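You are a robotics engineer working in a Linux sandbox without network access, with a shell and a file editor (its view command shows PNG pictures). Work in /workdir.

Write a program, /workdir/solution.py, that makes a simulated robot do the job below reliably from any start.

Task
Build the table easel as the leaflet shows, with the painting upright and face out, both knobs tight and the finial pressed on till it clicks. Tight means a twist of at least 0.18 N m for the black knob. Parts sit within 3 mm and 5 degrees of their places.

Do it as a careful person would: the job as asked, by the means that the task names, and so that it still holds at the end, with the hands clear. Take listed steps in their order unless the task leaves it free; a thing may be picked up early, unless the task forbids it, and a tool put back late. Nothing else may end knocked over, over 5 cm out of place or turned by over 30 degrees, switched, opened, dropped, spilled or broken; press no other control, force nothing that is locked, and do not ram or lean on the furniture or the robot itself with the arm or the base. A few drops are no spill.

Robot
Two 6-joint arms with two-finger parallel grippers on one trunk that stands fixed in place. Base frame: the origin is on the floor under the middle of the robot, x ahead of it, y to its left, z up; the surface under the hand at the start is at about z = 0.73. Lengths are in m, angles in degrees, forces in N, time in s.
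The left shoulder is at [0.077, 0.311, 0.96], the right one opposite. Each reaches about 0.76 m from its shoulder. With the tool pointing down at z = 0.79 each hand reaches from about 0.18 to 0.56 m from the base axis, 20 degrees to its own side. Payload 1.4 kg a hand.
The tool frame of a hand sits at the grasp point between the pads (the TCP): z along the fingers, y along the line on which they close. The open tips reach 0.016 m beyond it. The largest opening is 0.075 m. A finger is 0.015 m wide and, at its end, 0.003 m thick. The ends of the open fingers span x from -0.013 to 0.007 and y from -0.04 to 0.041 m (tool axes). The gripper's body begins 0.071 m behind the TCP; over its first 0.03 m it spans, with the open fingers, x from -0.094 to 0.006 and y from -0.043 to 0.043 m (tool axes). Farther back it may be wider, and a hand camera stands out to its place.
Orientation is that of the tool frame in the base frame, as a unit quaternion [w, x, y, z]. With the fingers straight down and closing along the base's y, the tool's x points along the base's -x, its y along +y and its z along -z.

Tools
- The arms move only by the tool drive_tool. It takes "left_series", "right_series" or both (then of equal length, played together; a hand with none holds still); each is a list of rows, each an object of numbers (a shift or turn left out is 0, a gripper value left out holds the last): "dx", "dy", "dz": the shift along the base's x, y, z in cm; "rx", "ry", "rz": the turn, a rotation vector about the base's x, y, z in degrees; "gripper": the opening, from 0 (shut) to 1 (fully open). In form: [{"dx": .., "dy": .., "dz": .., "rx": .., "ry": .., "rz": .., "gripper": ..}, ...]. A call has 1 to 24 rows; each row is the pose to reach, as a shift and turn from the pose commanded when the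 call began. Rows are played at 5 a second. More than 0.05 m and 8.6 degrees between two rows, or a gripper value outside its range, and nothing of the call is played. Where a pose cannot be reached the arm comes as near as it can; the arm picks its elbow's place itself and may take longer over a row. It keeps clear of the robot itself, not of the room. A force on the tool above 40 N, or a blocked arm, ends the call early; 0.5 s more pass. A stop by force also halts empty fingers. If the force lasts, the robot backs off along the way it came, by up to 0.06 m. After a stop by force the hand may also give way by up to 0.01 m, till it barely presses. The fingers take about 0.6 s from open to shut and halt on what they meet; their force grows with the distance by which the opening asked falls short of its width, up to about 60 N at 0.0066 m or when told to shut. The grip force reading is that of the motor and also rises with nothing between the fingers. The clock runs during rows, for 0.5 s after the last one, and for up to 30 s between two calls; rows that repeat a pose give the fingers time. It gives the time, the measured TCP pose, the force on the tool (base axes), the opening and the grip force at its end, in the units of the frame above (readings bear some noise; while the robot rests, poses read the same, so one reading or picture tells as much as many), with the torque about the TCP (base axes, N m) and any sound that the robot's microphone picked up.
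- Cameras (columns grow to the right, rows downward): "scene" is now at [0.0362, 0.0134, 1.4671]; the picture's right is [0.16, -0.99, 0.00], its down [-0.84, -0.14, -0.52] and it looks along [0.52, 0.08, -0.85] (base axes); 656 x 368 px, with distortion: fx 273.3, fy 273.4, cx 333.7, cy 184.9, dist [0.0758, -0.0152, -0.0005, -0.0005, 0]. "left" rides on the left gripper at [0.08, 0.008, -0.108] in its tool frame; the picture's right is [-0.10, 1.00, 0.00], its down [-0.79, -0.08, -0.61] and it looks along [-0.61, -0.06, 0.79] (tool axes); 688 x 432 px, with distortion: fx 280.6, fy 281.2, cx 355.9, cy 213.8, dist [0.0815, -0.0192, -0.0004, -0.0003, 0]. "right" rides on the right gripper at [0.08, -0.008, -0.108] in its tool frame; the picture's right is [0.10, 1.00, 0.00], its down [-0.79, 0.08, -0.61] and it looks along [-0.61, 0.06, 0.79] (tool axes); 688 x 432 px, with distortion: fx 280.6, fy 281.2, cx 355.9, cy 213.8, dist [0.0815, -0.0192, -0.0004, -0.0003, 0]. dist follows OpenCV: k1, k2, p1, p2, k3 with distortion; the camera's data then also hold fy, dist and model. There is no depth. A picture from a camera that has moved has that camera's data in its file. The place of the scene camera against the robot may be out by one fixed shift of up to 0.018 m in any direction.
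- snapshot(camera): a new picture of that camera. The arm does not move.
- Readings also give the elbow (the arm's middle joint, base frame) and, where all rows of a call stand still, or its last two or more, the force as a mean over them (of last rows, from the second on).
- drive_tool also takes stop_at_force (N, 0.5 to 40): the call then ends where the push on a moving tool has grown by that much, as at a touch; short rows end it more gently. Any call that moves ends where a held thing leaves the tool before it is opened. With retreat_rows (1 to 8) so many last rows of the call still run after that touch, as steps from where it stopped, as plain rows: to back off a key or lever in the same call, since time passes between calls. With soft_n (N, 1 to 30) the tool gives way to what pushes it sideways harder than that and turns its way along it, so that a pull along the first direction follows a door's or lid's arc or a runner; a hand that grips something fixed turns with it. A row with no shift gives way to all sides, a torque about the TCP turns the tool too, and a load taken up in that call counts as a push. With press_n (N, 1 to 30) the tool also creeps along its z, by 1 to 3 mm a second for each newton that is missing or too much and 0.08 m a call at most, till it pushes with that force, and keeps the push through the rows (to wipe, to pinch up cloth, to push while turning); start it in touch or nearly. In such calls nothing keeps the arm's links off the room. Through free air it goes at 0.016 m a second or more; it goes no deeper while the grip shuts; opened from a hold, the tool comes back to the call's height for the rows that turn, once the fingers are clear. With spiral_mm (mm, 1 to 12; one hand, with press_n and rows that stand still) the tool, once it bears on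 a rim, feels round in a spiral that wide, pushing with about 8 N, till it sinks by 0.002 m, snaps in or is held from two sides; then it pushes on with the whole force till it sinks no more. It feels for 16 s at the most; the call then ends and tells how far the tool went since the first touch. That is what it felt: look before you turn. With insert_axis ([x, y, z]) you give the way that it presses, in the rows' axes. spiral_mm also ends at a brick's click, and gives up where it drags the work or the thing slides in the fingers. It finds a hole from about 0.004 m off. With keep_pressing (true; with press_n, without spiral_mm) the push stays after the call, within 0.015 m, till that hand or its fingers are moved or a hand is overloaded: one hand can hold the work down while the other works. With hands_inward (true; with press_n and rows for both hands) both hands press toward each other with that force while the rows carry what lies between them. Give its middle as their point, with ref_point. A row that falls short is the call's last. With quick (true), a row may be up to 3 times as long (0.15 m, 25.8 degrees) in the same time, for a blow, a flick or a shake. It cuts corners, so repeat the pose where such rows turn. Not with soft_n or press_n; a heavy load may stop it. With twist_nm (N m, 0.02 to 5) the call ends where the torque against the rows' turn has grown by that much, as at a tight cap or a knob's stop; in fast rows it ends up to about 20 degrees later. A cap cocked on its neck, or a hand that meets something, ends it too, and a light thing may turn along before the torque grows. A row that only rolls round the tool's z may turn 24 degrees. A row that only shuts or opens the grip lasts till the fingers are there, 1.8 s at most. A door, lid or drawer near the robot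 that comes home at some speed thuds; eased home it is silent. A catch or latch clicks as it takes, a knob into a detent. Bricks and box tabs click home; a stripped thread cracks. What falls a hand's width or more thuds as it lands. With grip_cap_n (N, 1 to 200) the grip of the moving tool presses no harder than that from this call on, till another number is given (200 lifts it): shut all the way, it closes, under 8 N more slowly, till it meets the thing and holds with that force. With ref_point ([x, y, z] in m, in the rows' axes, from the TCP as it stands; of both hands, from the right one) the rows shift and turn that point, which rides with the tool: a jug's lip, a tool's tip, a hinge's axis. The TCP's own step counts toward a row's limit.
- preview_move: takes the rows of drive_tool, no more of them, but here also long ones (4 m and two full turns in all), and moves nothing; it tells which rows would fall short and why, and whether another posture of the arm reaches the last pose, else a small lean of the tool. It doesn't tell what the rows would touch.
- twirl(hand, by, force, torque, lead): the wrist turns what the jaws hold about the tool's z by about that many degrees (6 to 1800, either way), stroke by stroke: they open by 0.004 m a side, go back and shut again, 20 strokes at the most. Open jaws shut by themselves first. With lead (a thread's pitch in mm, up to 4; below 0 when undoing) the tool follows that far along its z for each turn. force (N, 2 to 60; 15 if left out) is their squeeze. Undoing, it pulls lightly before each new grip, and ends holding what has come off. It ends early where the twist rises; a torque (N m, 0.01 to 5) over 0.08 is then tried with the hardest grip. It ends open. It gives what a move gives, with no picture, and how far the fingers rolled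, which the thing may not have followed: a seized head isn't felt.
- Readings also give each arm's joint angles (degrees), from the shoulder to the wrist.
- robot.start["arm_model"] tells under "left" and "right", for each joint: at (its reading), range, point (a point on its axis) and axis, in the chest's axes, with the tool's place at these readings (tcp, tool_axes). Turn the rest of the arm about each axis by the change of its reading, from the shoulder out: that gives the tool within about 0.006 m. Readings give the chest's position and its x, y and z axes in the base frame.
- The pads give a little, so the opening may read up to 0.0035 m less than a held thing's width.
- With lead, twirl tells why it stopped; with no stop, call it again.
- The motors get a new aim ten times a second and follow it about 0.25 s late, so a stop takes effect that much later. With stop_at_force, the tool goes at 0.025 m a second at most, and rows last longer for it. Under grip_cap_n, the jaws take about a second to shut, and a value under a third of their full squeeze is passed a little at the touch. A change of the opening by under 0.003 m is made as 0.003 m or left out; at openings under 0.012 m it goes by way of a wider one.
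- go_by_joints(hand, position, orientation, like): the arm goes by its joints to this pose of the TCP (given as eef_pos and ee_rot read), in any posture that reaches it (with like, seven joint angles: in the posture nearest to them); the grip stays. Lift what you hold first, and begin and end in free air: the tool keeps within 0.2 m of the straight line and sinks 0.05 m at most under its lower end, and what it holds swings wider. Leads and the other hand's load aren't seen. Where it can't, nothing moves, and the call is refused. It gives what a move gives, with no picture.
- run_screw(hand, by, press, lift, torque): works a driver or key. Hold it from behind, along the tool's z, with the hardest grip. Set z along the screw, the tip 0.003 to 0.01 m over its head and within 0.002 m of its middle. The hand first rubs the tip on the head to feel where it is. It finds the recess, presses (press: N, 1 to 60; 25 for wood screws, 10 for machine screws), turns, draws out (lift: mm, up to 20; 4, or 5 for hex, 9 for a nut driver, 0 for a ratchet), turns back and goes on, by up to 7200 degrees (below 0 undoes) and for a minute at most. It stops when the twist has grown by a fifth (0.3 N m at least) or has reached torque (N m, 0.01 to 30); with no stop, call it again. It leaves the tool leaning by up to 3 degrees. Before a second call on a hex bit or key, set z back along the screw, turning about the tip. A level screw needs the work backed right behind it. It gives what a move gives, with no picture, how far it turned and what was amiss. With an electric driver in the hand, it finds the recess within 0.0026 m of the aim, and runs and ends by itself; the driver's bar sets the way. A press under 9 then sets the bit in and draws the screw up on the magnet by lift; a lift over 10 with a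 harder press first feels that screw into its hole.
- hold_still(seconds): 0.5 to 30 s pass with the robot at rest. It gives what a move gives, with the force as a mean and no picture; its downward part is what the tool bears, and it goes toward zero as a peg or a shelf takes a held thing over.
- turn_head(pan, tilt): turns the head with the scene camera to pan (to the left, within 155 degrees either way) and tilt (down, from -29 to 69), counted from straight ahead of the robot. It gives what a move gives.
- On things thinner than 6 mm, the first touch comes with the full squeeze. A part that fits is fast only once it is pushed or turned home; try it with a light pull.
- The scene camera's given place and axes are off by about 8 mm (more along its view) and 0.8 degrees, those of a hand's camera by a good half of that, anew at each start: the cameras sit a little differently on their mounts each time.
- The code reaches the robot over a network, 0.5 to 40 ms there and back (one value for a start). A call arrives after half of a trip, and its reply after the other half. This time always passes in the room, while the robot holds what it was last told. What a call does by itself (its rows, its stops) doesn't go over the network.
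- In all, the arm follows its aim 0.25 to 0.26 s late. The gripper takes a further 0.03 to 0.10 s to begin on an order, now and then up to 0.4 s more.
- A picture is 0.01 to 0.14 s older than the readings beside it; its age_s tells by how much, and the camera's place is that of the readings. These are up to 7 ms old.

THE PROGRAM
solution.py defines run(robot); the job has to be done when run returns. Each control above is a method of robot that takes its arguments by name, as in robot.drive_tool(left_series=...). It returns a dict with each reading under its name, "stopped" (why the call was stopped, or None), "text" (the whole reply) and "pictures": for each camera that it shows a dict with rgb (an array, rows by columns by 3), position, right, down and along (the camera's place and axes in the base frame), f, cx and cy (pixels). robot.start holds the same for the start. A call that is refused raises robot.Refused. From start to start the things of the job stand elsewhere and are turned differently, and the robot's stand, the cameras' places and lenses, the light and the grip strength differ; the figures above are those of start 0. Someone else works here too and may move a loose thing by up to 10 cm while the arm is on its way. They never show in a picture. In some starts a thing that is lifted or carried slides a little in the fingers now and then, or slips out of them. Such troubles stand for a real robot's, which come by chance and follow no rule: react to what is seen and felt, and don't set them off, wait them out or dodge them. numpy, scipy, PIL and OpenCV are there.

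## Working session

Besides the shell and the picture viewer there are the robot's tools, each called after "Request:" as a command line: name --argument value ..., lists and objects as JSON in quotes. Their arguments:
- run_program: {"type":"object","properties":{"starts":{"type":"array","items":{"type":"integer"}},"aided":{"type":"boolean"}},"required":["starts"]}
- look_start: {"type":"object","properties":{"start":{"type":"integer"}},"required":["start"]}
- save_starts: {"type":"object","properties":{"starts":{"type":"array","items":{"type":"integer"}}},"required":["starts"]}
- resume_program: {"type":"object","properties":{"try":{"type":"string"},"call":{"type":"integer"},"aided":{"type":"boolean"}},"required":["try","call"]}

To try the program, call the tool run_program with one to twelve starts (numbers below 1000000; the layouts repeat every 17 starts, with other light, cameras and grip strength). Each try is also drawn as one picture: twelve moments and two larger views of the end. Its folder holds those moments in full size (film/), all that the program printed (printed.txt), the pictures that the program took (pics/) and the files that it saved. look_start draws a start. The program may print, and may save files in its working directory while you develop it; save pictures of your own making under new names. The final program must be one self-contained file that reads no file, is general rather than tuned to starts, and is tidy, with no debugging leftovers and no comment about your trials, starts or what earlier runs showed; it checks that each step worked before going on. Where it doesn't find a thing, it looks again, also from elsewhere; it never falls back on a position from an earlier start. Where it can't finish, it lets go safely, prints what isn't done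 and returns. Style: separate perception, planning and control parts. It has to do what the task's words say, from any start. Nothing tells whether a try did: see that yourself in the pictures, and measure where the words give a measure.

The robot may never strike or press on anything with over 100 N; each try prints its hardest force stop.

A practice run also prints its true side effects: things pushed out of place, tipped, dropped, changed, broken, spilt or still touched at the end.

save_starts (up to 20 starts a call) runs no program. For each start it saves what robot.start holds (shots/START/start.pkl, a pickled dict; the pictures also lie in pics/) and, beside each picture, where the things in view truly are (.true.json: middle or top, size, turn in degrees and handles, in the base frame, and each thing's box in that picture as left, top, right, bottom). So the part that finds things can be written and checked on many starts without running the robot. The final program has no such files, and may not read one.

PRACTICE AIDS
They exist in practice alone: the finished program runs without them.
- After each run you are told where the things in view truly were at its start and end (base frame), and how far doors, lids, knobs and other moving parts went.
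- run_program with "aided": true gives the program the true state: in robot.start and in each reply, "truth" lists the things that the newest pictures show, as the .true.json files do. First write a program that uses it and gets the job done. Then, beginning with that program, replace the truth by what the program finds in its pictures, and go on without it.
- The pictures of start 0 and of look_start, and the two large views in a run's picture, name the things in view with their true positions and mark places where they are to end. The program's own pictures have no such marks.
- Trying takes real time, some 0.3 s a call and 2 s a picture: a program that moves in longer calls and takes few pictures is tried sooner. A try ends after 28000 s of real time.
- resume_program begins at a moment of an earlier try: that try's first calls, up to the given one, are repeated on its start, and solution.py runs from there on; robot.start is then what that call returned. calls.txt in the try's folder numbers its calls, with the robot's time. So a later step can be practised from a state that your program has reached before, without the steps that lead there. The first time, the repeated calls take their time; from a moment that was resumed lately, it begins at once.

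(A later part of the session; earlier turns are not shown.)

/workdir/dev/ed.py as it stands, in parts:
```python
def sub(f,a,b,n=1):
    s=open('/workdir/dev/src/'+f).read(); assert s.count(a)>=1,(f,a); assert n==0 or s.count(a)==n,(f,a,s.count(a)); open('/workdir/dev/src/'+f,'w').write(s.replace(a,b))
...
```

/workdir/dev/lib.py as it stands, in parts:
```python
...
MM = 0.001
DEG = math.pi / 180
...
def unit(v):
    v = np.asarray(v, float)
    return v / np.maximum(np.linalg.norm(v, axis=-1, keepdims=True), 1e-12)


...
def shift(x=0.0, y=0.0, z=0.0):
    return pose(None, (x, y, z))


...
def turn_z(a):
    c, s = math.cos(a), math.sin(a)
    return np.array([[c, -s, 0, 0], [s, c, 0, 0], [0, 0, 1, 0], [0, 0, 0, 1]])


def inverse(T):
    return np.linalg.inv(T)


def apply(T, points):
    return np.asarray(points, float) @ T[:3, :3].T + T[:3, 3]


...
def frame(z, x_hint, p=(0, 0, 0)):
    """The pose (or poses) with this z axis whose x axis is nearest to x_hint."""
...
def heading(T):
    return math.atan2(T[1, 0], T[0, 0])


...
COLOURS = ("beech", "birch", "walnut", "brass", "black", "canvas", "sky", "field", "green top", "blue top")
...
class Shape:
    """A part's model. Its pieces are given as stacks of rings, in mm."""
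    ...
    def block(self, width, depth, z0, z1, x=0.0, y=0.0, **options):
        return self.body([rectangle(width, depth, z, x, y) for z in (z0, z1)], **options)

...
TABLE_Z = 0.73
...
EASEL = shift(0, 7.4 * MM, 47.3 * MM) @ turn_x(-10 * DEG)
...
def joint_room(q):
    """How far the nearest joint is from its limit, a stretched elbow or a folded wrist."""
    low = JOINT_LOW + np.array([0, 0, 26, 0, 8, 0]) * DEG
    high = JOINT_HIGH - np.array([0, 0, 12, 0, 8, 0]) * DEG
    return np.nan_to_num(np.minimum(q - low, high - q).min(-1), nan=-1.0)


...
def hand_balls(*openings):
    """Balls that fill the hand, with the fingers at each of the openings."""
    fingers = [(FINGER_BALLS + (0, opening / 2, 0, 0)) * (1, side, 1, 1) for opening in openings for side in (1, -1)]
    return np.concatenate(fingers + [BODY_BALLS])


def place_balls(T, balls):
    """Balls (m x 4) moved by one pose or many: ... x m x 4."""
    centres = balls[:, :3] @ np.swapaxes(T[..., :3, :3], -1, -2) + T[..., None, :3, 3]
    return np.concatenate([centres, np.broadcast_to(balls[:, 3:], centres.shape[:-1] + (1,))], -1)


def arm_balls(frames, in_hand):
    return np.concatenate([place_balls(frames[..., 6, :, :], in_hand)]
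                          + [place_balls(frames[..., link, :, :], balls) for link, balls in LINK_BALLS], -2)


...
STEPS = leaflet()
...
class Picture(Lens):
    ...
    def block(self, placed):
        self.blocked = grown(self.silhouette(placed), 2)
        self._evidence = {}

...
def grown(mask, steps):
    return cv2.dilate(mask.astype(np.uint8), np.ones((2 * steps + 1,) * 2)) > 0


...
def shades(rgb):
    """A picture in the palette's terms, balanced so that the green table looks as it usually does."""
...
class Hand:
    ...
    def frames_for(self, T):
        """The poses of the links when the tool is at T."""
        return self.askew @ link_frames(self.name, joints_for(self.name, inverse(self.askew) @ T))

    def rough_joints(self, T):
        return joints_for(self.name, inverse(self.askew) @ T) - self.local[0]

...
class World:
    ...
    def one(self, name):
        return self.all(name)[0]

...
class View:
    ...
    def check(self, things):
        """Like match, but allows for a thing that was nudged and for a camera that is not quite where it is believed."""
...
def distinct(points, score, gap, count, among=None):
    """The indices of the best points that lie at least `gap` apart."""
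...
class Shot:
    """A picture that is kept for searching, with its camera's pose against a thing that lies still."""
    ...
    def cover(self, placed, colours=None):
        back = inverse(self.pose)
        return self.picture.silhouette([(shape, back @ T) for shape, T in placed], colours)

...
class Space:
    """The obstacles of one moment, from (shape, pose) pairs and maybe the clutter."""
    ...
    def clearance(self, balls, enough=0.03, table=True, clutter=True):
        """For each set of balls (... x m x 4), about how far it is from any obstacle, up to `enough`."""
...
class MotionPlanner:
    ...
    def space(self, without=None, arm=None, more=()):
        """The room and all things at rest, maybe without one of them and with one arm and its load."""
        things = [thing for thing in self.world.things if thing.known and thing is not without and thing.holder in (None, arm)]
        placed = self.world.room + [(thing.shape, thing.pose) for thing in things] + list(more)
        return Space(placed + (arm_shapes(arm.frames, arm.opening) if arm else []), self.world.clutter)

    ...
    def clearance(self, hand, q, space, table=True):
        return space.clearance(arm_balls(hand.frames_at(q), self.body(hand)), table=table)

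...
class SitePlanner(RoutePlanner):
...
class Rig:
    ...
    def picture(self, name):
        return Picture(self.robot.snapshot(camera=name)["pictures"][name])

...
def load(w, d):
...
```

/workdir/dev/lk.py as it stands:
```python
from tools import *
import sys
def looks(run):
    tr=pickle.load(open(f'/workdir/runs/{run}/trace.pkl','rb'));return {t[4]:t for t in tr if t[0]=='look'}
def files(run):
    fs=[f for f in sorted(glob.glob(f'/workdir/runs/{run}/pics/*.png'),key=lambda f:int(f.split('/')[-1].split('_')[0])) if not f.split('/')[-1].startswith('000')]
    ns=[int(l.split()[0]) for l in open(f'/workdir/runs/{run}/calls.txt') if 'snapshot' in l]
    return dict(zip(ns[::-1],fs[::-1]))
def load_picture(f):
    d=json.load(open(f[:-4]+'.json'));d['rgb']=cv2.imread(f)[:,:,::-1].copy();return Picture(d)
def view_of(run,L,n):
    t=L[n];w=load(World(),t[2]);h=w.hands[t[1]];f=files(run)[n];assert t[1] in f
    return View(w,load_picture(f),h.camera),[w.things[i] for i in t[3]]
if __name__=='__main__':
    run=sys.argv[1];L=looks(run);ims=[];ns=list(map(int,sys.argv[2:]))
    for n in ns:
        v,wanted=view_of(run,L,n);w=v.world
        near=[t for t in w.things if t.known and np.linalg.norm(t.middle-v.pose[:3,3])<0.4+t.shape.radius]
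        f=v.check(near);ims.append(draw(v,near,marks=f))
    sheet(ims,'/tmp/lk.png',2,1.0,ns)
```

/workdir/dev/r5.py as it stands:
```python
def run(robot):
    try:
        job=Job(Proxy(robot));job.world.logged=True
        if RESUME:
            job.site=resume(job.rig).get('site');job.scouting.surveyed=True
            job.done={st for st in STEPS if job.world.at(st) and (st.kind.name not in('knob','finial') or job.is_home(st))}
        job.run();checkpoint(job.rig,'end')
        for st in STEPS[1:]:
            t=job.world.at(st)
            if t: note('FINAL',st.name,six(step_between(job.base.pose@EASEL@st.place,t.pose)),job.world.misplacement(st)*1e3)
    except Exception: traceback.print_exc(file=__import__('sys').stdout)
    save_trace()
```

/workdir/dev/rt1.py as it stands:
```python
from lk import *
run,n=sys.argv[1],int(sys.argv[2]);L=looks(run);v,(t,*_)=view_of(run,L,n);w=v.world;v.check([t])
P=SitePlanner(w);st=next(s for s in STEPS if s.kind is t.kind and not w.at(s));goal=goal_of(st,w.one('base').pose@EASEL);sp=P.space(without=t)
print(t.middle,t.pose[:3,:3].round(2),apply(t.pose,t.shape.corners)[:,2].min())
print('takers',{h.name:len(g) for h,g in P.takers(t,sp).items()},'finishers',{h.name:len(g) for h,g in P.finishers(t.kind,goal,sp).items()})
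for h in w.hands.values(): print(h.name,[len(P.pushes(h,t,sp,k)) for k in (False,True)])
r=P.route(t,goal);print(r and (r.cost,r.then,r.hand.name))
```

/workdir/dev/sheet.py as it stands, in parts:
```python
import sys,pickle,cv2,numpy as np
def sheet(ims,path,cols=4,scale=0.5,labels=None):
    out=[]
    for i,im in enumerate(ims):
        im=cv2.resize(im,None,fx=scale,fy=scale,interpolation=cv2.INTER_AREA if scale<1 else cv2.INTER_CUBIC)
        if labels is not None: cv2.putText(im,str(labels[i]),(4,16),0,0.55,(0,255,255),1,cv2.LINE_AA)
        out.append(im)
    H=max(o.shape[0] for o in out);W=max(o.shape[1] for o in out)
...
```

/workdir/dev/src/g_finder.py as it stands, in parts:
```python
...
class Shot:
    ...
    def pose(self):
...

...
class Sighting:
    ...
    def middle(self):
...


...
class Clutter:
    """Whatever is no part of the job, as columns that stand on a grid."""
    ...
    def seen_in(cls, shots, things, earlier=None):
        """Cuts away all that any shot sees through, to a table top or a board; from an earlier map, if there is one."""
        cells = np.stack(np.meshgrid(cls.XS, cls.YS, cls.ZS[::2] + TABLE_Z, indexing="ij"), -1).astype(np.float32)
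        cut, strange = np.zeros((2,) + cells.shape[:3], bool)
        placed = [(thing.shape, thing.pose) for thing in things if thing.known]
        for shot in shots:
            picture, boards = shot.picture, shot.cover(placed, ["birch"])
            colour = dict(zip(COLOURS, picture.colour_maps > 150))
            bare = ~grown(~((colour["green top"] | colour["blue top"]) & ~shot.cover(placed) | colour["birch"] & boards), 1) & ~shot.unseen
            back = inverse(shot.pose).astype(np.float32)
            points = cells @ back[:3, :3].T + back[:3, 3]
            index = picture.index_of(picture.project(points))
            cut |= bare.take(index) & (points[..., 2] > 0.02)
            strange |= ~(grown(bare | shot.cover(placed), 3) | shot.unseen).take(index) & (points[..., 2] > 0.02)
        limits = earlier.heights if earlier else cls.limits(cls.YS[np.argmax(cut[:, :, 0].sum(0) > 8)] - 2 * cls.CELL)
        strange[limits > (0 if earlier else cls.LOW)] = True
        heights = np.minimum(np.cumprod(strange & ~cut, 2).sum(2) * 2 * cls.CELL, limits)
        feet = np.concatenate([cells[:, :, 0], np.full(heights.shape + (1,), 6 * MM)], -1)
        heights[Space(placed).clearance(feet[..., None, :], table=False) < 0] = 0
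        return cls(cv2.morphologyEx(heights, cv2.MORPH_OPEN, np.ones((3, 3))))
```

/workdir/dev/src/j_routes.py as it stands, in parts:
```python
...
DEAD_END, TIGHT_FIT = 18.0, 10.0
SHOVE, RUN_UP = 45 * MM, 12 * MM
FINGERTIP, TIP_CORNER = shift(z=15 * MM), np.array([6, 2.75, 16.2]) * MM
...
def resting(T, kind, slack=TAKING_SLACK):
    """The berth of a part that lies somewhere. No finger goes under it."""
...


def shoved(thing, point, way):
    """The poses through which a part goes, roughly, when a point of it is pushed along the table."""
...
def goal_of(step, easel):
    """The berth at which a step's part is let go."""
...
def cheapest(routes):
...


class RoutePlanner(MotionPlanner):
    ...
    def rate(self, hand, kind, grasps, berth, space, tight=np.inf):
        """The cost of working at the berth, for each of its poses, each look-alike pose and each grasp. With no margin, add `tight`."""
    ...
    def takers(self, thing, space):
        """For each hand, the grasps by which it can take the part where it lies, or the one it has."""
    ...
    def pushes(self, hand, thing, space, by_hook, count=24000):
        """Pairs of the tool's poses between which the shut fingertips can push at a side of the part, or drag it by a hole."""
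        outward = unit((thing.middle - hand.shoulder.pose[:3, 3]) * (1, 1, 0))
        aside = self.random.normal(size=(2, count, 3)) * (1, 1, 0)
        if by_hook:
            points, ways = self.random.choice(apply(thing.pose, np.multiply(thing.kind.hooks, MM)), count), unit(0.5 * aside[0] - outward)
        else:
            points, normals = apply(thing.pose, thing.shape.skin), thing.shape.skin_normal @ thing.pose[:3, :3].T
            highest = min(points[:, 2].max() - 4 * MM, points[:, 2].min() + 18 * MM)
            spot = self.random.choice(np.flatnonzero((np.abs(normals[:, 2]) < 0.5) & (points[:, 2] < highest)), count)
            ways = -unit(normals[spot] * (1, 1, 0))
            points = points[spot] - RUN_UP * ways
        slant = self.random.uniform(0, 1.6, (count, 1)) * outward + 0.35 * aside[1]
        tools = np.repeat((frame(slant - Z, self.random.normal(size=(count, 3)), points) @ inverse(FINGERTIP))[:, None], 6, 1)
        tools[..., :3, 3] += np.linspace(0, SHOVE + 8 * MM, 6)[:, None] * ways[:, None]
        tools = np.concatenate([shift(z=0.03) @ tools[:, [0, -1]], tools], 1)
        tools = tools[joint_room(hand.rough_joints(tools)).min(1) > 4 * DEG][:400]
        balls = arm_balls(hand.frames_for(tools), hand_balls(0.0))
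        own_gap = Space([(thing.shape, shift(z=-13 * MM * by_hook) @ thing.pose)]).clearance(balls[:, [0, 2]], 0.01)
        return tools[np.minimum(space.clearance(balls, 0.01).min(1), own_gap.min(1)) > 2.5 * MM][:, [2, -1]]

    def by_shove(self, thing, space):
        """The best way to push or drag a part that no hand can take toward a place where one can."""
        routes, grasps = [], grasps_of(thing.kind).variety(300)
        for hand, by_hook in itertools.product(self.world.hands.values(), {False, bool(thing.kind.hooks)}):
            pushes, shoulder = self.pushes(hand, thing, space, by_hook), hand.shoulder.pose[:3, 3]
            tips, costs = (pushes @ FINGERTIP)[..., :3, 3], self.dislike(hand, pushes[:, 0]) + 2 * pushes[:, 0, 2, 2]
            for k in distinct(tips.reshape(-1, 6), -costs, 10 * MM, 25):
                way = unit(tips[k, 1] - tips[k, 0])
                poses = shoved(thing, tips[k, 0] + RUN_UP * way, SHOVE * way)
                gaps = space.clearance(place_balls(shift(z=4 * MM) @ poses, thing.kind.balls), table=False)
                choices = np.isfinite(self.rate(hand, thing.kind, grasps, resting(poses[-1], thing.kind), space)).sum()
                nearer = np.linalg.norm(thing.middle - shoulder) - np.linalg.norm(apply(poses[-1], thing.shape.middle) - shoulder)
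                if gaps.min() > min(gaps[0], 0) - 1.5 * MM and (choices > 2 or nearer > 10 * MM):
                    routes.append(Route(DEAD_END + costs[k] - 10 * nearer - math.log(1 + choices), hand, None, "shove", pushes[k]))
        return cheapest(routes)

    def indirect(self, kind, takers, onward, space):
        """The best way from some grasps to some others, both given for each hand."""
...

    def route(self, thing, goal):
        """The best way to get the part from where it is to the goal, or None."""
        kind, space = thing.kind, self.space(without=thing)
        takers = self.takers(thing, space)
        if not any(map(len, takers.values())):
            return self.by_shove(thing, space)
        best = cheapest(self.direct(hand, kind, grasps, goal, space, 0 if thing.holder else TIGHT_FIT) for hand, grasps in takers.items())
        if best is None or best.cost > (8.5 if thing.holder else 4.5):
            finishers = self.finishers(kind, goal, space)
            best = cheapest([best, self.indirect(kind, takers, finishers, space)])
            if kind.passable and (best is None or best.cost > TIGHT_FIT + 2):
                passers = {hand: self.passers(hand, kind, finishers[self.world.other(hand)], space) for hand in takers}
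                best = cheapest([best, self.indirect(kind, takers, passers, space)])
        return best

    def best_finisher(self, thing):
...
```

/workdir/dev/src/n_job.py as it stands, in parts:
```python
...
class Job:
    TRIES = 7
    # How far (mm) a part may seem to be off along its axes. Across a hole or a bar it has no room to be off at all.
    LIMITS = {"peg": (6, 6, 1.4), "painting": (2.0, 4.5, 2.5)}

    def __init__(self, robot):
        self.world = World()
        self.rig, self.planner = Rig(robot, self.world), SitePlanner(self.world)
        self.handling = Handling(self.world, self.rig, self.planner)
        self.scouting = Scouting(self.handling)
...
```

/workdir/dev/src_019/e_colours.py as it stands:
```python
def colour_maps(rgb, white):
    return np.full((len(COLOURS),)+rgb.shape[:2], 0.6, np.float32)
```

View /tmp/cl.png

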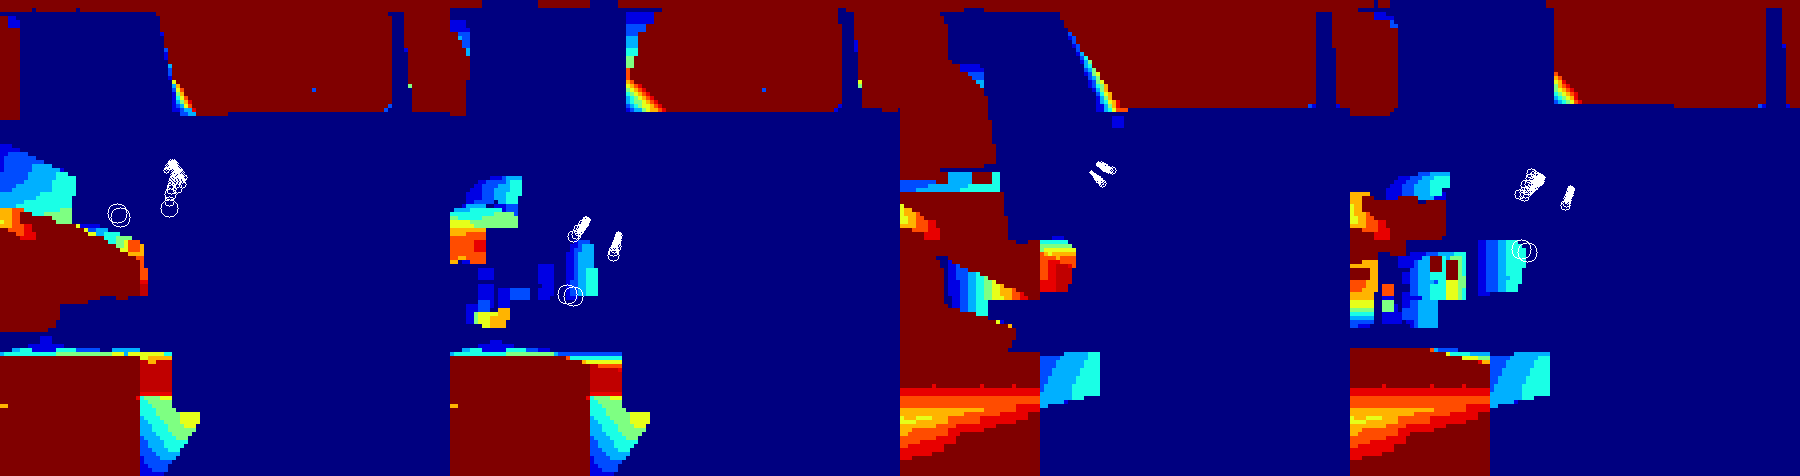

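```bash
cd /workdir/dev; cat src/e_colours.py; cat > cl2.py <<'E'
from lk import *
ims=[];ns=[]
for run,r in [('033_start59',(276,290)),('033_start63',(284,295))]:
    L=looks(run);F=files(run)
    for n in [n for n in L if r[0]<=n<=r[1]][:4]:
        p=load_picture(F[n]);c=dict(zip(COLOURS,p.colour_maps>150));im=p.rgb.copy()
        m=~grown(~c['blue top'],1);e=m&grown(~m,1);im[e]=(255,0,255);im[::6,::6][m[::6,::6]]=(255,0,255)
        ims.append(im);ns.append(n)
sheet(ims,'/tmp/lk.png',3,0.7,ns)
E
python cl2.py
```

```text
# ======================================================================
# Perception, part 2: colours
# ======================================================================

# Per colour, in the logarithms of (brightness, red / green, green / blue): the mean, and the lower triangle of its spread.
PALETTE = {
    "beech": ((4.77, 0.30, 0.45), (0.38, -0.05, 0.04, -0.065, 0.026, 0.035)),
    "birch": ((5.15, 0.14, 0.30), (0.28, -0.025, 0.028, -0.03, 0.014, 0.027)),
    "walnut": ((4.15, 0.37, 0.39), (0.31, -0.022, 0.05, -0.07, 0.043, 0.055)),
    "brass": ((4.45, 0.28, 1.05), (0.42, -0.03, 0.1, -0.14, 0.07, 0.17)),
    "black": ((3.85, 0.08, 0.15), (0.33, -0.03, 0.055, -0.06, 0.075, 0.066)),
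    "canvas": ((4.95, 0.08, 0.18), (0.33, -0.017, 0.03, -0.042, 0.024, 0.035)),
    "sky": ((5.06, -0.08, 0.01), (0.25, 0.023, 0.045, 0.0, 0.04, 0.025)),
    "field": ((4.56, 0.09, 0.79), (0.25, 0.04, 0.2, 0.0, 0.23, 0.1)),
    "green top": ((4.45, -0.23, 0.21), (0.35, 0.0, 0.04, 0.0, 0.0, 0.04)),
    "blue top": ((4.8, -0.115, -0.07), (0.3, 0.0, 0.035, 0.0, 0.02, 0.03))}
TABLE_SHADE = np.array([4.6, -0.235, 0.215])


def shades(rgb):
    """A picture in the palette's terms, balanced so that the green table looks as it usually does."""
    red, green, blue = np.log(cv2.GaussianBlur(rgb.astype(np.float32), (0, 0), 0.8) + 8).transpose(2, 0, 1)
    shade = np.array([(red + green + blue) / 3, red - green, green - blue])
    table = shade[:, (shade[0] > 3.6) & (shade[1] < -0.11) & (shade[2] > 0.05) & (shade[2] < 0.4)]
    if table.shape[1] > 2500:
        shade -= ((np.median(table, 1) - TABLE_SHADE) * (0.6, 1, 1)).astype(np.float32)[:, None, None]
    return shade


def colour_maps(rgb):
    """For each colour, how well (0 to 255) each pixel may be of it. A pixel whose red is at the limit may truly be redder."""
    shade, likely = shades(rgb).reshape(3, -1), []
    clipped = np.flatnonzero(cv2.GaussianBlur(rgb[..., 0], (0, 0), 0.8) > 244)
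    for mean, triangle in (PALETTE[colour] for colour in COLOURS):
        root, off = np.zeros((3, 3), np.float32), shade - np.float32(mean)[:, None]
        root[np.tril_indices(3)] = triangle
        off[1, clipped] = np.maximum(off[1, clipped], off[0, clipped] * root[1, 0] / root[0, 0])
        off = np.linalg.inv(root) @ off
        likely.append(1 / np.square(np.square(1 + np.einsum("in,in->n", off, off) / 5)))
    likely = np.array(likely).reshape(-1, *rgb.shape[:2])
    return np.minimum(330 * likely / (likely + 0.3 * likely.max(0) + 0.008), 255).astype(np.uint8)
```

View /tmp/lk.png

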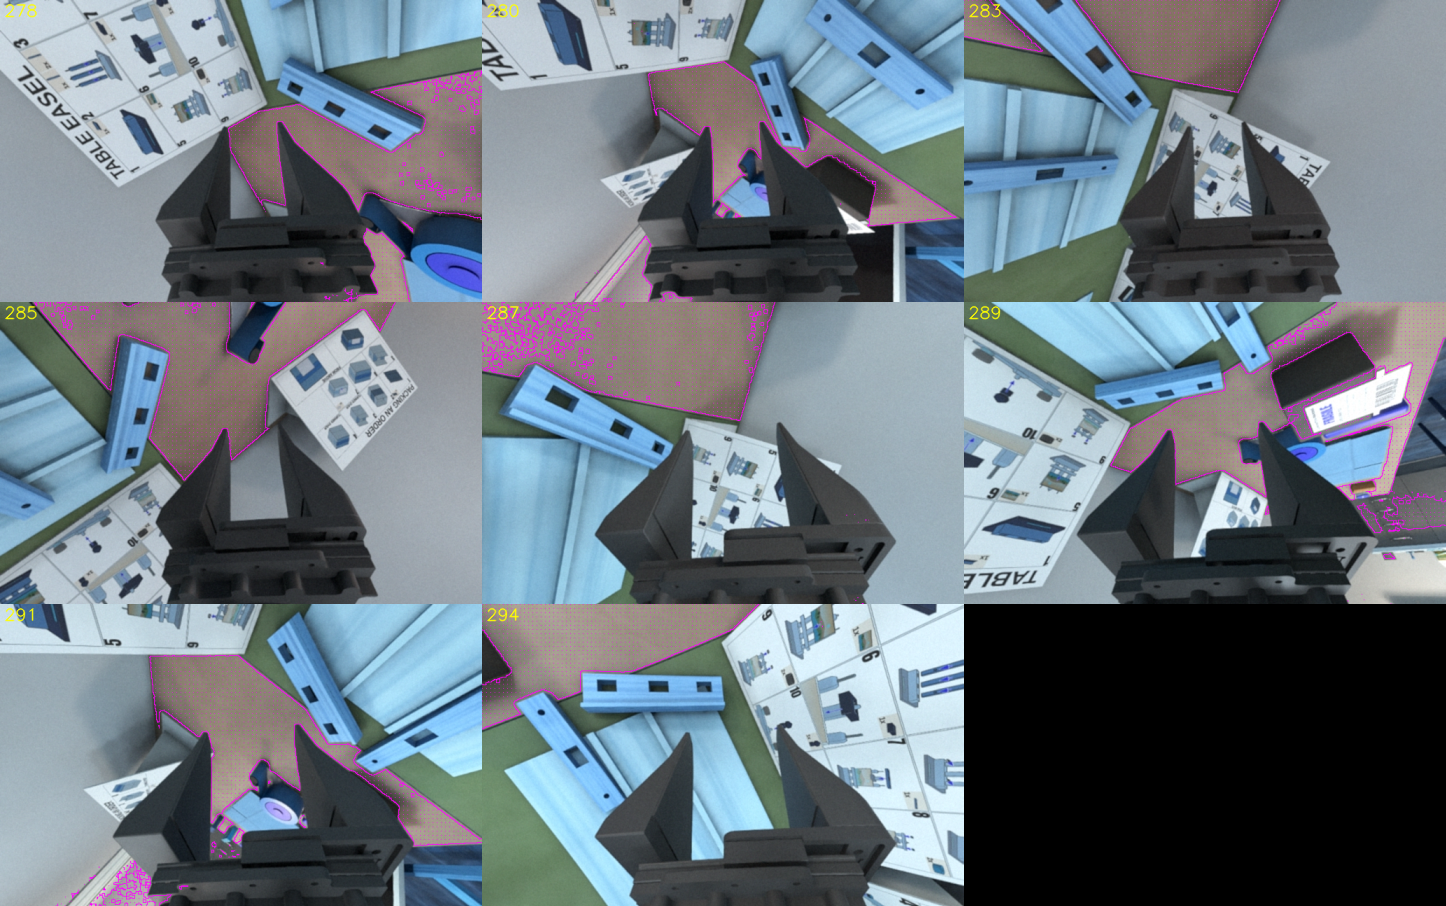

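```bash
cd /workdir/dev; cat > cl3.py <<'E'
from lk import *
import re
feed={'033_start59':(0.409,0.661),'033_start63':(0.409,0.611),'033_start57':(0.459,0.661),'033_start60':(0.409,0.461)}
for run,(fx,fy) in feed.items():
    L=looks(run);F=files(run);A=[];B=[]
    for n in [n for n in L if not L[n][3]]:
        v,_=view_of(run,L,n);p=v.picture;s=shades(p.rgb);c=dict(zip(COLOURS,p.colour_maps))
        top=Shape().block(110,70,70,75)
        sh=Shot(v,v.world.origin);m=sh.cover([(top,shift(fx+0.012,fy,0.73))])&~sh.unseen
        big=sh.cover([(Shape().block(190,150,0,85),shift(fx+0.012,fy,0.73))])
        a=m&(c['blue top']>150);b=~big&(c['blue top']>150)&sh.cover([(Shape().block(400,200,0,1),shift(0.55,fy,0.73))])
        if a.sum()>30 and b.sum()>300: print(run,n,'feeder',a.sum(),m.sum(),np.median(s[:,a],1).round(3),np.median(c['blue top'][a]),'table',b.sum(),np.median(s[:,b],1).round(3),np.percentile(s[0,b],[5,20]),np.percentile(c['blue top'][b],[10,50]))
E
python cl3.py | cut -c1-200 | head -30
```

```text
033_start59 278 feeder 1502 1948 [ 4.82 -0.1  -0.03] 249.0 table 17359 [ 4.84 -0.13 -0.05] [4.61 4.79] [231. 250.]
033_start59 285 feeder 663 671 [ 4.94 -0.1  -0.04] 250.0 table 17987 [ 4.87 -0.13 -0.07] [4.74 4.81] [248. 251.]
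033_start59 307 feeder 2610 9381 [ 4.7  -0.03 -0.  ] 212.0 table 15555 [ 4.78 -0.13 -0.07] [4.52 4.73] [247. 250.]
033_start59 309 feeder 1926 6869 [ 4.81 -0.03  0.01] 198.0 table 10358 [ 4.93 -0.16 -0.08] [4.83 4.87] [233. 247.]
033_start59 311 feeder 318 1084 [ 4.48 -0.06 -0.02] 238.0 table 35372 [ 4.91 -0.1  -0.06] [4.81 4.86] [249. 251.]
033_start59 325 feeder 2637 4319 [ 4.84 -0.02  0.01] 186.0 table 8739 [ 4.94 -0.14 -0.08] [4.86 4.9 ] [247. 250.]
033_start59 327 feeder 2600 6592 [ 4.5  -0.07 -0.04] 244.0 table 28031 [ 4.84 -0.12 -0.07] [4.75 4.78] [251. 251.]
033_start59 330 feeder 516 2073 [ 4.83 -0.02  0.01] 194.0 table 15164 [ 4.88 -0.13 -0.07] [4.63 4.82] [247. 251.]
033_start59 342 feeder 57 3107 [ 4.67 -0.02 -0.01] 174.0 table 19392 [ 4.77 -0.11 -0.08] [4.68 4.72] [250. 251.]
033_start59 345 feeder 2209 4224 [ 4.95 -0.09 -0.05] 250.0 table 9891 [ 4.82 -0.12 -0.08] [4.74 4.77] [250. 251.]
033_start59 347 feeder 4377 17781 [ 4.82 -0.07 -0.03] 247.0 table 21625 [ 4.86 -0.12 -0.07] [4.76 4.79] [251. 251.]
033_start59 359 feeder 872 1747 [ 4.79 -0.06 -0.03] 244.0 table 38607 [ 4.87 -0.1  -0.06] [4.75 4.79] [249. 251.]
033_start59 362 feeder 1040 2580 [ 4.75 -0.06 -0.02] 244.0 table 21272 [ 4.83 -0.11 -0.07] [4.74 4.79] [251. 251.]
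033_start59 368 feeder 1316 6736 [ 4.93 -0.08 -0.04] 249.0 table 8384 [ 4.88 -0.12 -0.08] [4.72 4.81] [242. 251.]
033_start59 379 feeder 2865 3156 [ 4.77 -0.04  0.  ] 219.0 table 12194 [ 4.86 -0.14 -0.07] [4.56 4.79] [236. 249.]
033_start59 383 feeder 2101 3878 [ 4.94 -0.1  -0.05] 251.0 table 13670 [ 4.93 -0.14 -0.09] [4.83 4.88] [249. 251.]
033_start63 12 feeder 1937 7786 [ 4.91 -0.08 -0.03] 248.0 table 21331 [ 4.88 -0.11 -0.07] [4.47 4.84] [239. 251.]
033_start63 289 feeder 1134 5040 [ 4.81 -0.02  0.  ] 202.0 table 14349 [ 4.95 -0.12 -0.06] [4.63 4.91] [246. 250.]
```

```bash
cd /workdir/dev; python rt1.py 033_start63 283; python rt2.py 033_start63 283 | tail -4
```

```text
[0.62 0.46 0.75] [[ 0.92  0.39  0.08]
 [-0.4   0.88  0.25]
 [ 0.03 -0.26  0.96]] 0.7323009754522398
takers {'left': 3, 'right': 0} finishers {'left': 148, 'right': 8}
left [50, 29]
right [0, 0]
None
reach 10833
own [  9.38   6.76   3.75   1.69   0.01  -1.4   -2.98  -5.3   -8.02 -12.55] space [ 10.     8.65   5.71   3.82   1.25  -0.07  -2.73  -8.86 -15.66 -20.14] noclutter [ 10.     9.38   7.56   5.6    4.28   2.38   0.79  -1.2   -5.88 -15.18] tilt 6.288188615930016
reach 11261
own [ 3.75  2.75  2.29  1.73  1.25  0.82  0.47  0.17 -1.57 -4.03] space [ 10.     9.     7.72   4.68   1.84   0.    -1.54  -7.   -15.   -16.32] noclutter [10.    9.49  8.01  7.22  4.06  1.83  0.58 -0.67 -2.31 -9.47] tilt 6.063434479932302
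```

```bash
cd /workdir/dev; cat > e1.py <<'E'
from ed import *
sub('e_colours.py','''def colour_maps(rgb):
''','''def truly_blue(rgb, bluish):
    """Those of some bluish pixels that are as blue as most of them. A grey thing that mirrors the sky is less so."""
    redness = cv2.blur(shades(rgb)[1:].sum(0), (5, 5))
    return bluish & (redness < min(np.median(redness[bluish]) + 0.045, -0.11)) if bluish.any() else bluish


def colour_maps(rgb):
''')
sub('e_colours.py','A grey thing that mirrors the sky is less so.','A shiny grey thing is less so.')
sub('g_finder.py','''            bare = ~grown(~((colour["green top"] | colour["blue top"]) & ~shot.cover(placed) | colour["birch"] & boards), 1) & ~shot.unseen
''','''            top = (colour["green top"] | truly_blue(picture.rgb, colour["blue top"])) & ~shot.cover(placed)
            bare = ~grown(~(top | colour["birch"] & boards), 1) & ~shot.unseen
''')
sub('j_routes.py','SHOVE, RUN_UP = 45 * MM, 12 * MM','SHOVES, RUN_UP, SHOVE_LAG = (35 * MM, 130 * MM), 12 * MM, 8 * MM')
sub('j_routes.py','''        tools = np.repeat((frame(slant - Z, self.random.normal(size=(count, 3)), points) @ inverse(FINGERTIP))[:, None], 6, 1)
        tools[..., :3, 3] += np.linspace(0, SHOVE + 8 * MM, 6)[:, None] * ways[:, None]
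        tools = np.concatenate([shift(z=0.03) @ tools[:, [0, -1]], tools], 1)
        tools = tools[joint_room(hand.rough_joints(tools)).min(1) > 4 * DEG][:400]
        balls = arm_balls(hand.frames_for(tools), hand_balls(0.0))
        own_gap = Space([(thing.shape, shift(z=-13 * MM * by_hook) @ thing.pose)]).clearance(balls[:, [0, 2]], 0.01)
        return tools[np.minimum(space.clearance(balls, 0.01).min(1), own_gap.min(1)) > 2.5 * MM][:, [2, -1]]
''','''        tools = frame(slant - Z, self.random.normal(size=(count, 3)), points) @ inverse(FINGERTIP)
        own, live = Space([(thing.shape, shift(z=-13 * MM * by_hook) @ thing.pose)]), np.arange(count)
        live = live[joint_room(hand.rough_joints(tools)) > 4 * DEG][:2500]
        for height in (0.0, 0.03):
            live = live[own.clearance(place_balls(shift(z=height) @ tools[live], hand_balls(0.0)), 0.01) > 2.5 * MM][:600]
        lengths = self.random.uniform(SHOVES[0], SHOVES[1] if by_hook else 1.5 * SHOVES[0], (len(live), 1))
        tools = np.repeat(tools[live, None], 9, 1)
        tools[..., :3, 3] += np.linspace(0, (lengths + SHOVE_LAG) * ways[live], 9, axis=1)
        tools = np.concatenate([shift(z=0.03) @ tools[:, [0, -1]], tools], 1)
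        tools = tools[joint_room(hand.rough_joints(tools)).min(1) > 4 * DEG]
        return tools[space.clearance(arm_balls(hand.frames_for(tools), hand_balls(0.0)), 0.01).min(1) > 2.5 * MM][:, [2, -1]]
''')
sub('j_routes.py','''            for k in distinct(tips.reshape(-1, 6), -costs, 10 * MM, 25):
                way = unit(tips[k, 1] - tips[k, 0])
                poses = shoved(thing, tips[k, 0] + RUN_UP * way, SHOVE * way)
                gaps = space.clearance(place_balls(shift(z=4 * MM) @ poses, thing.kind.balls), table=False)
                choices = np.isfinite(self.rate(hand, thing.kind, grasps, resting(poses[-1], thing.kind), space)).sum()
                nearer = np.linalg.norm(thing.middle - shoulder) - np.linalg.norm(apply(poses[-1], thing.shape.middle) - shoulder)
                if gaps.min() > min(gaps[0], 0) - 1.5 * MM and (choices > 2 or nearer > 10 * MM):
''','''            for k in distinct(tips.reshape(-1, 6), -costs, 15 * MM, 50):
                way = tips[k, 1] - tips[k, 0]
                poses = shoved(thing, tips[k, 0] + RUN_UP * unit(way), way - SHOVE_LAG * unit(way))
                gaps = space.clearance(place_balls(shift(z=4 * MM) @ poses, thing.kind.balls), table=False)
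                if gaps.min() < min(gaps[0], 0) - 1.5 * MM:
                    continue
                choices = np.isfinite(self.rate(hand, thing.kind, grasps, resting(poses[-1], thing.kind), space)).sum()
                nearer = np.linalg.norm(thing.middle - shoulder) - np.linalg.norm(apply(poses[-1], thing.shape.middle) - shoulder)
                if choices > 2 or nearer > 10 * MM:
''')
sub('j_routes.py','''                best = cheapest([best, self.indirect(kind, takers, passers, space)])
        return best
''','''                best = cheapest([best, self.indirect(kind, takers, passers, space)])
        return best if best or thing.holder else self.by_shove(thing, space)
''')
sub('n_job.py','TRIES = 7','TRIES = 10')
E
python e1.py; python build.py r5.py; cat > cl4.py <<'E'
from lk import *
def shots_of(run,L,ns):
    out=[]
    for n in ns:
        v,_=view_of(run,L,n);w=v.world
        v.check([t for t in w.things if t.known and np.linalg.norm(t.middle-v.pose[:3,3])<0.4+t.shape.radius]);out.append(Shot(v,w.origin))
    return out
def show(H):
    im=cv2.applyColorMap(np.clip(H/0.16*255,0,255).astype(np.uint8),cv2.COLORMAP_JET)
    return cv2.resize(im,None,fx=6,fy=6,interpolation=cv2.INTER_NEAREST)
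def outline(im,t,T,c):
    for s in t.shape.solids:
        p=apply(T,s.corners);cv2.polylines(im,[cv2.convexHull(np.c_[(p[:,1]+0.9)/0.008*6,p[:,0]/0.008*6].astype(np.int32))],True,c,1)
ims=[]
for run,n0,r in [('033_start59',266,(276,390)),('033_start63',283,(284,295))]:
    L=looks(run);v,(t,*_)=view_of(run,L,n0);w=v.world;v.check([t])
    later=Clutter.seen_in(shots_of(run,L,[n for n in L if r[0]<=n<=r[1] and not L[n][3]]),[x for x in w.things if x is not t],w.clutter)
    P=SitePlanner(w);st=next(s for s in STEPS if s.kind is t.kind);goal=goal_of(st,w.one('base').pose@EASEL);im=show(later.heights)
    for x in w.things: outline(im,x,x.pose,(255,255,255))
    for k in range(5):
        t0=time.time();r_=P.route(t,goal);print(run,t.middle.round(3),round(heading(t.pose)/DEG),len(P.takers(t,P.space(without=t))[w.hands['left']]),r_ and (round(r_.cost,1),r_.then),'%.0fs'%(time.time()-t0))
        if not r_ or r_.then!='shove': break
        a,b=(r_.pose@FINGERTIP)[:,:3,3];print('   ',a.round(3),b.round(3),r_.pose[0,:3,2])
        t.local=shoved(t,a+RUN_UP*unit(b-a),b-a-SHOVE_LAG*unit(b-a))[-1];w.clutter=later;outline(im,t,t.pose,(255,0,255))
    ims.append(np.ascontiguousarray(im[::-1,::-1][:600,:700]))
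cv2.imwrite('/tmp/cl.png',np.hstack(ims))
E
python cl4.py
```

```text
3904 lines
033_start59 [0.61 0.54 0.75] -51 0 (np.float64(15.7), 'shove') 1s
    [0.57 0.6  0.74] [0.49 0.53 0.74] [ 0.3   0.4  -0.87]
033_start59 [0.55 0.53 0.75] -3 55 (np.float64(8.9), 'other hand') 3s
033_start63 [0.61 0.46 0.75] -24 3 (np.float64(10.6), 'other hand') 6s
```

View /tmp/cl.png

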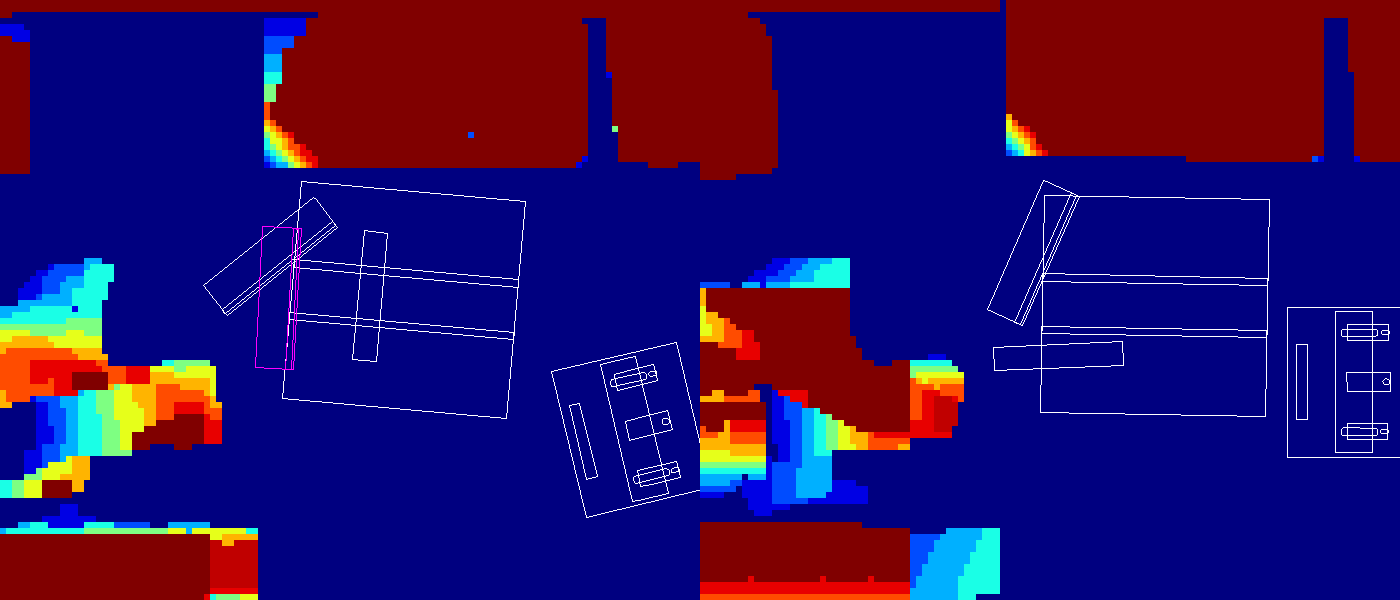

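```bash
cd /workdir/dev; cat > tp.py <<'E'
"""last true places of pegs and painting in easel axes, and the history of the pegs' depth"""
from tools import *
import sys
for run in sys.argv[1:]:
    tr=pickle.load(open(f'/workdir/runs/{run}/trace.pkl','rb'));hist={}
    for t in tr:
        if t[0]!='truth': continue
        base=[x for x in t[2] if x['name']=='easel base']
        if not base: continue
        B=inverse(shift(*base[0]['centre'][:2],TABLE_Z)@turn_z(base[0]['yaw']*DEG)@EASEL)
        ups={np.sign(apply(B,x['centre'])[0]):apply(B,x['centre'])*1e3 for x in t[2] if x['name']=='easel upright' and abs(apply(B,x['centre'])[1])<0.01}
        for x in t[2]:
            p=apply(B,x.get('centre',(9,9,9)))*1e3
            if x['name']=='stop peg' and abs(abs(p[0])-66)<5 and abs(p[1])<12 and np.sign(p[0]) in ups: hist.setdefault('peg%+d'%np.sign(p[0]),[]).append((t[1],p[1]-ups[np.sign(p[0])][1]))
            if x['name']=='landscape painting' and abs(p[0])<20 and abs(p[2]-95)<5: hist.setdefault('paint',[]).append((t[1],p[0]))
    print(run,'last call',[t[1] for t in tr if t[0]=='truth'][-1])
    for k,h in sorted(hist.items()):
        out=[h[0]]
        for e in h[1:]:
            if abs(e[1]-out[-1][1])>1.1: out.append(e)
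        print('  ',k,' '.join('%d:%.1f'%e for e in out[-12:]+[h[-1]]))
E
python tp.py 033_start57 033_start60 032_start44 032_start28; cd ../runs; for r in 033_start57 033_start60; do echo $r; grep -E "SETBACK|LOOK AT|nudged" $r/log.txt | cut -c1-110; done
```

```text
033_start57 last call 949
   paint 327:2.0 336:0.6 825:2.2 949:2.2
   peg+1 222:-13.5 228:-4.2 233:-2.1 240:-1.0 911:0.9 933:-1.0 949:-1.0
   peg-1 187:-12.3 192:-2.1 194:-1.0 330:0.2 401:-1.0 632:3.2 811:8.3 825:3.2 828:-0.0 896:1.1 939:-0.8 949:-0.8
033_start60 last call 917
   paint 360:0.0 890:1.3 917:0.4
   peg+1 397:-1.0 634:0.3 636:-1.0 637:0.3 669:-1.0 732:0.3 735:-1.0 742:0.3 748:-1.0 763:0.3 766:-1.0 772:0.3 917:-0.6
   peg-1 232:-12.4 234:0.3 239:-1.9 411:-0.6 647:3.9 794:6.6 819:2.2 825:-0.1 879:1.3 890:-1.0 917:-1.0
032_start44 last call 990
   paint 347:0.2 503:-0.9 711:0.3 808:-0.9 886:0.3 990:1.1
   peg+1 257:-7.1 261:4.0 262:-1.0 424:0.2 746:-1.0 839:0.2 840:-1.0 843:0.2 873:-1.0 990:-1.0
   peg-1 222:-2.9 393:-1.0 644:0.2 671:1.3 676:0.2 680:1.3 704:-0.0 878:2.3 890:-1.0 990:-1.0
032_start28 last call 1206
   paint 388:0.2 425:-3.6 427:0.3 437:-0.9 678:0.6 1084:2.0 1112:0.9 1206:1.9
   peg+1 324:-6.2 326:2.5 328:-3.1 329:-1.0 439:0.2 440:-1.0 445:0.2 449:-2.7 451:-0.8 1083:0.5 1116:-2.6 1206:-1.6
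   peg-1 240:-13.3 242:-1.0 246:-4.0 248:-1.0 395:1.1 449:-0.8 451:0.4 874:3.4 897:0.2 1018:1.3 1084:-0.8 1206:-0.8
033_start57
 671.0 SETBACK the holder is not where it was
 933.8 LOOK AT left peg [-0.11 -0.03 -0.06]
 944.0 LOOK AT right peg [ 0.2   0.18 -0.12]
1302.5 LOOK AT left peg [-0.04 -0.02  4.52]
1302.5 LOOK AT left peg [-0.04 -0.02  4.52]
1318.0   nudged: rest 5.7 -> 3.9, advance -4.9 -> -0.0, pushed 1.8
1320.0   nudged: rest 3.9 -> 2.9, advance -0.0 -> 0.0, pushed 1.0
1321.8   nudged: rest 2.9 -> 2.9, advance 0.0 -> 0.0, pushed 0.0
1323.7   nudged: rest 2.9 -> 2.7, advance 0.0 -> 0.0, pushed 0.2
1328.5   nudged: rest 2.7 -> 1.9, advance 0.0 -> 0.3, pushed 0.1
1330.6   nudged: rest 1.9 -> 1.3, advance 0.3 -> 0.4, pushed 0.1
1332.7   nudged: rest 1.3 -> 1.0, advance 0.4 -> 0.4, pushed 0.0
1337.7   nudged: rest 1.0 -> 1.1, advance 0.4 -> -0.1, pushed 0.0
1341.2 SETBACK the left peg does not slide
1350.3 LOOK AT right peg [0.13 0.06 0.36]
1731.2 LOOK AT left peg [ 0.34 -0.32  8.47]
1735.6 LOOK AT left peg [ 0.33 -0.34  8.42]
1750.4   nudged: rest 8.6 -> 3.5, advance -5.3 -> 0.2, pushed 5.1
1752.7   nudged: rest 3.5 -> 0.7, advance 0.2 -> 0.1, pushed 2.8
1763.8 LOOK AT right peg [ 0.08 -0.71  0.7 ]
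1763.8 LOOK AT right peg [ 0.08 -0.71  0.7 ]
1776.0   nudged: rest 4.6 -> 1.4, advance -4.0 -> 0.0, pushed 3.2
1786.9   nudged: rest 1.4 -> 0.7, advance 0.0 -> 0.6, pushed 0.8
1871.8 LOOK AT left peg [ 0.17 -0.5   1.1 ]
1871.8 LOOK AT left peg [ 0.17 -0.5   1.1 ]
1883.7   nudged: rest 1.6 -> 1.6, advance -3.9 -> -0.2, pushed 0.0
1885.2   nudged: rest 1.6 -> 0.7, advance -0.2 -> -0.0, pushed 0.9
1902.8 LOOK AT right peg [ 0.3  -0.17  0.64]
1920.3 LOOK AT right peg [ 0.25 -0.33  0.64]
1934.4   nudged: rest 1.6 -> 1.6, advance -5.8 -> -0.4, pushed 0.0
1936.1   nudged: rest 1.6 -> 1.6, advance -0.4 -> -0.4, pushed 0.0
1937.7   nudged: rest 1.6 -> 1.3, advance -0.4 -> 0.0, pushed 0.2
1939.3   nudged: rest 1.3 -> 1.1, advance 0.0 -> -0.0, pushed 0.2
1941.0   nudged: rest 1.1 -> 1.0, advance -0.0 -> 0.0, pushed 0.1
1942.6   nudged: rest 1.0 -> 1.0, advance 0.0 -> 0.0, pushed 0.0
1944.4   nudged: rest 1.0 -> -0.2, advance 0.0 -> 0.0, pushed 1.1
1968.1 LOOK AT painting [1.11 2.3  0.15]
033_start60
 526.8 SETBACK the base is not where it was
 941.8 LOOK AT left peg [-0.66  0.52 -0.67]
 945.6 LOOK AT right peg [-0.22 -0.32 -0.42]
1335.3 LOOK AT left peg [-0.67 -0.55  4.03]
1340.0 LOOK AT left peg [-0.58 -0.45  4.09]
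1353.8   nudged: rest 4.9 -> 1.7, advance -4.4 -> -1.1, pushed 2.6
1355.9   nudged: rest 1.7 -> 2.0, advance -1.1 -> -0.9, pushed 0.0
1361.1   nudged: rest 2.0 -> 0.5, advance -0.9 -> -2.0, pushed 0.0
1376.3 LOOK AT right peg [ 0.01 -0.42 -0.3 ]
1761.1 LOOK AT left peg [-0.36 -0.01  6.  ]
1771.0 LOOK AT left peg [-0.37  0.3   6.68]
1783.8   nudged: rest 7.7 -> 2.8, advance -5.0 -> 0.0, pushed 4.9
1785.7   nudged: rest 2.8 -> 2.0, advance 0.0 -> -0.0, pushed 0.8
1787.5   nudged: rest 2.0 -> 1.0, advance -0.0 -> 0.0, pushed 1.0
1789.2   nudged: rest 1.0 -> 1.0, advance 0.0 -> -0.1, pushed 0.0
1790.8   nudged: rest 1.0 -> 1.0, advance -0.1 -> -0.1, pushed 0.0
1792.7   nudged: rest 1.0 -> 1.0, advance -0.1 -> -0.0, pushed 0.0
1794.5   nudged: rest 1.0 -> 0.3, advance -0.0 -> 0.0, pushed 0.7
1804.6 LOOK AT right peg [ 0.65 -1.11  0.33]
1895.8 LOOK AT left peg [ 0.02 -0.13  1.34]
1895.8 LOOK AT left peg [ 0.02 -0.13  1.34]
1908.6   nudged: rest 2.1 -> 0.2, advance -5.4 -> -0.0, pushed 2.0
1920.0 LOOK AT right peg [ 0.65 -1.21  0.87]
1920.0 LOOK AT right peg [ 0.65 -1.21  0.87]
1930.5   nudged: rest 2.0 -> 1.9, advance -4.5 -> 0.6, pushed 0.8
1932.4   nudged: rest 1.9 -> 0.8, advance 0.6 -> 0.6, pushed 1.5
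1951.2 LOOK AT painting [-0.5   1.89 -0.01]
```

```bash
cd /workdir/runs; grep -B7 -A1 "SETBACK the holder" 033_start57/log.txt | cut -c1-170; grep "find holder" 033_start57/log.txt | cut -c1-150; grep -B9 -A1 "SETBACK the base" 033_start60/log.txt | cut -c1-200;  grep -B4 -A1 "SETBACK the base" 032_start37/log.txt | cut -c1-200
```

```text
 649.4 STEP holder
 649.4   head #340 15.0 [0.81]
 656.8   look right #343 3 bad: [] [('holder', 0.9, '[-1.0 0.8 -1.1|-0.2 -0.0 0.1]')]
 656.8   examine holder 87.1
 656.8   leads holder [16.5  1.6 20.5 30.  34.7 34.1 34.4]
 656.8  route holder 21.8 right table [  0. -15.  -4.] [0.   0.71 0.71] [ 1. -0.  0.] [0.398, -0.406, 0.744]
 671.0   look right #346 3 bad: ['holder'] [('holder', 0.0, '[-0.1 0.3 -0.5|-0.1 0.0 0.0]')]
 671.0 SETBACK the holder is not where it was
 671.0 STEP holder
 731.9   find holder 600,-150 0.72/7;
 508.2   look right #255 6 bad: [] [('peg', 0.9, '[0.4 0.4 -0.2|-0.0 0.1 0.1]')]
 511.8   reach [-0.3 0.3 0.8|-0.1 -0.0 -0.2]
 512.7   grip 0.0085 0.0097 56.7
 514.9   look right #260 6 bad: [] [('peg', 0.9, '[0.2 0.2 0.8|-0.8 0.2 0.1]')]
 514.9  route peg 1.7 right goal [ -3.   9. -23.] [ 0.25 -0.94  0.25] [-0.97 -0.26 -0.01] [0.274, -0.073, 0.799]
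 514.9 CHECKPOINT 260 holding right peg
 524.9   move to 44.0: height 43.5 off [[0.3, 0.0, 0.3], [0.4, 0.0, 0.4]] rot [-0.1 -0.   0.2] sd 1.84 F [3.6, 10.1, -2.0] base [339. -90.] 156
 524.9   seen height 43.5 off [[0.3, 0.0, 0.3], [0.4, 0.0, 0.4]] rot [-0.1 -0.   0.2] sd 1.84 F [3.6, 10.1, -2.0] base [339. -90.] 156
 524.9   outlook 1.84 -> 1.84
 526.8 SETBACK the base is not where it was
 526.8 STEP right peg
 617.6 CHECKPOINT 303 holding right peg
 629.0   move to 44.0: height 43.3 off [[-1.6, -0.0, -0.3], [-1.6, -0.0, -0.3]] rot [0.1 0.6 0. ] sd 2.90 F [0.9, 1.6, 3.5] base [300. 120.] 179
 629.0   seen height 43.3 off [[-1.6, -0.0, -0.3], [-1.6, -0.0, -0.3]] rot [0.1 0.6 0. ] sd 2.90 F [0.9, 1.6, 3.5] base [300. 120.] 179
 629.0   outlook 2.90 -> 2.90
 630.8 SETBACK the base is not where it was
 630.8 STEP right peg
```

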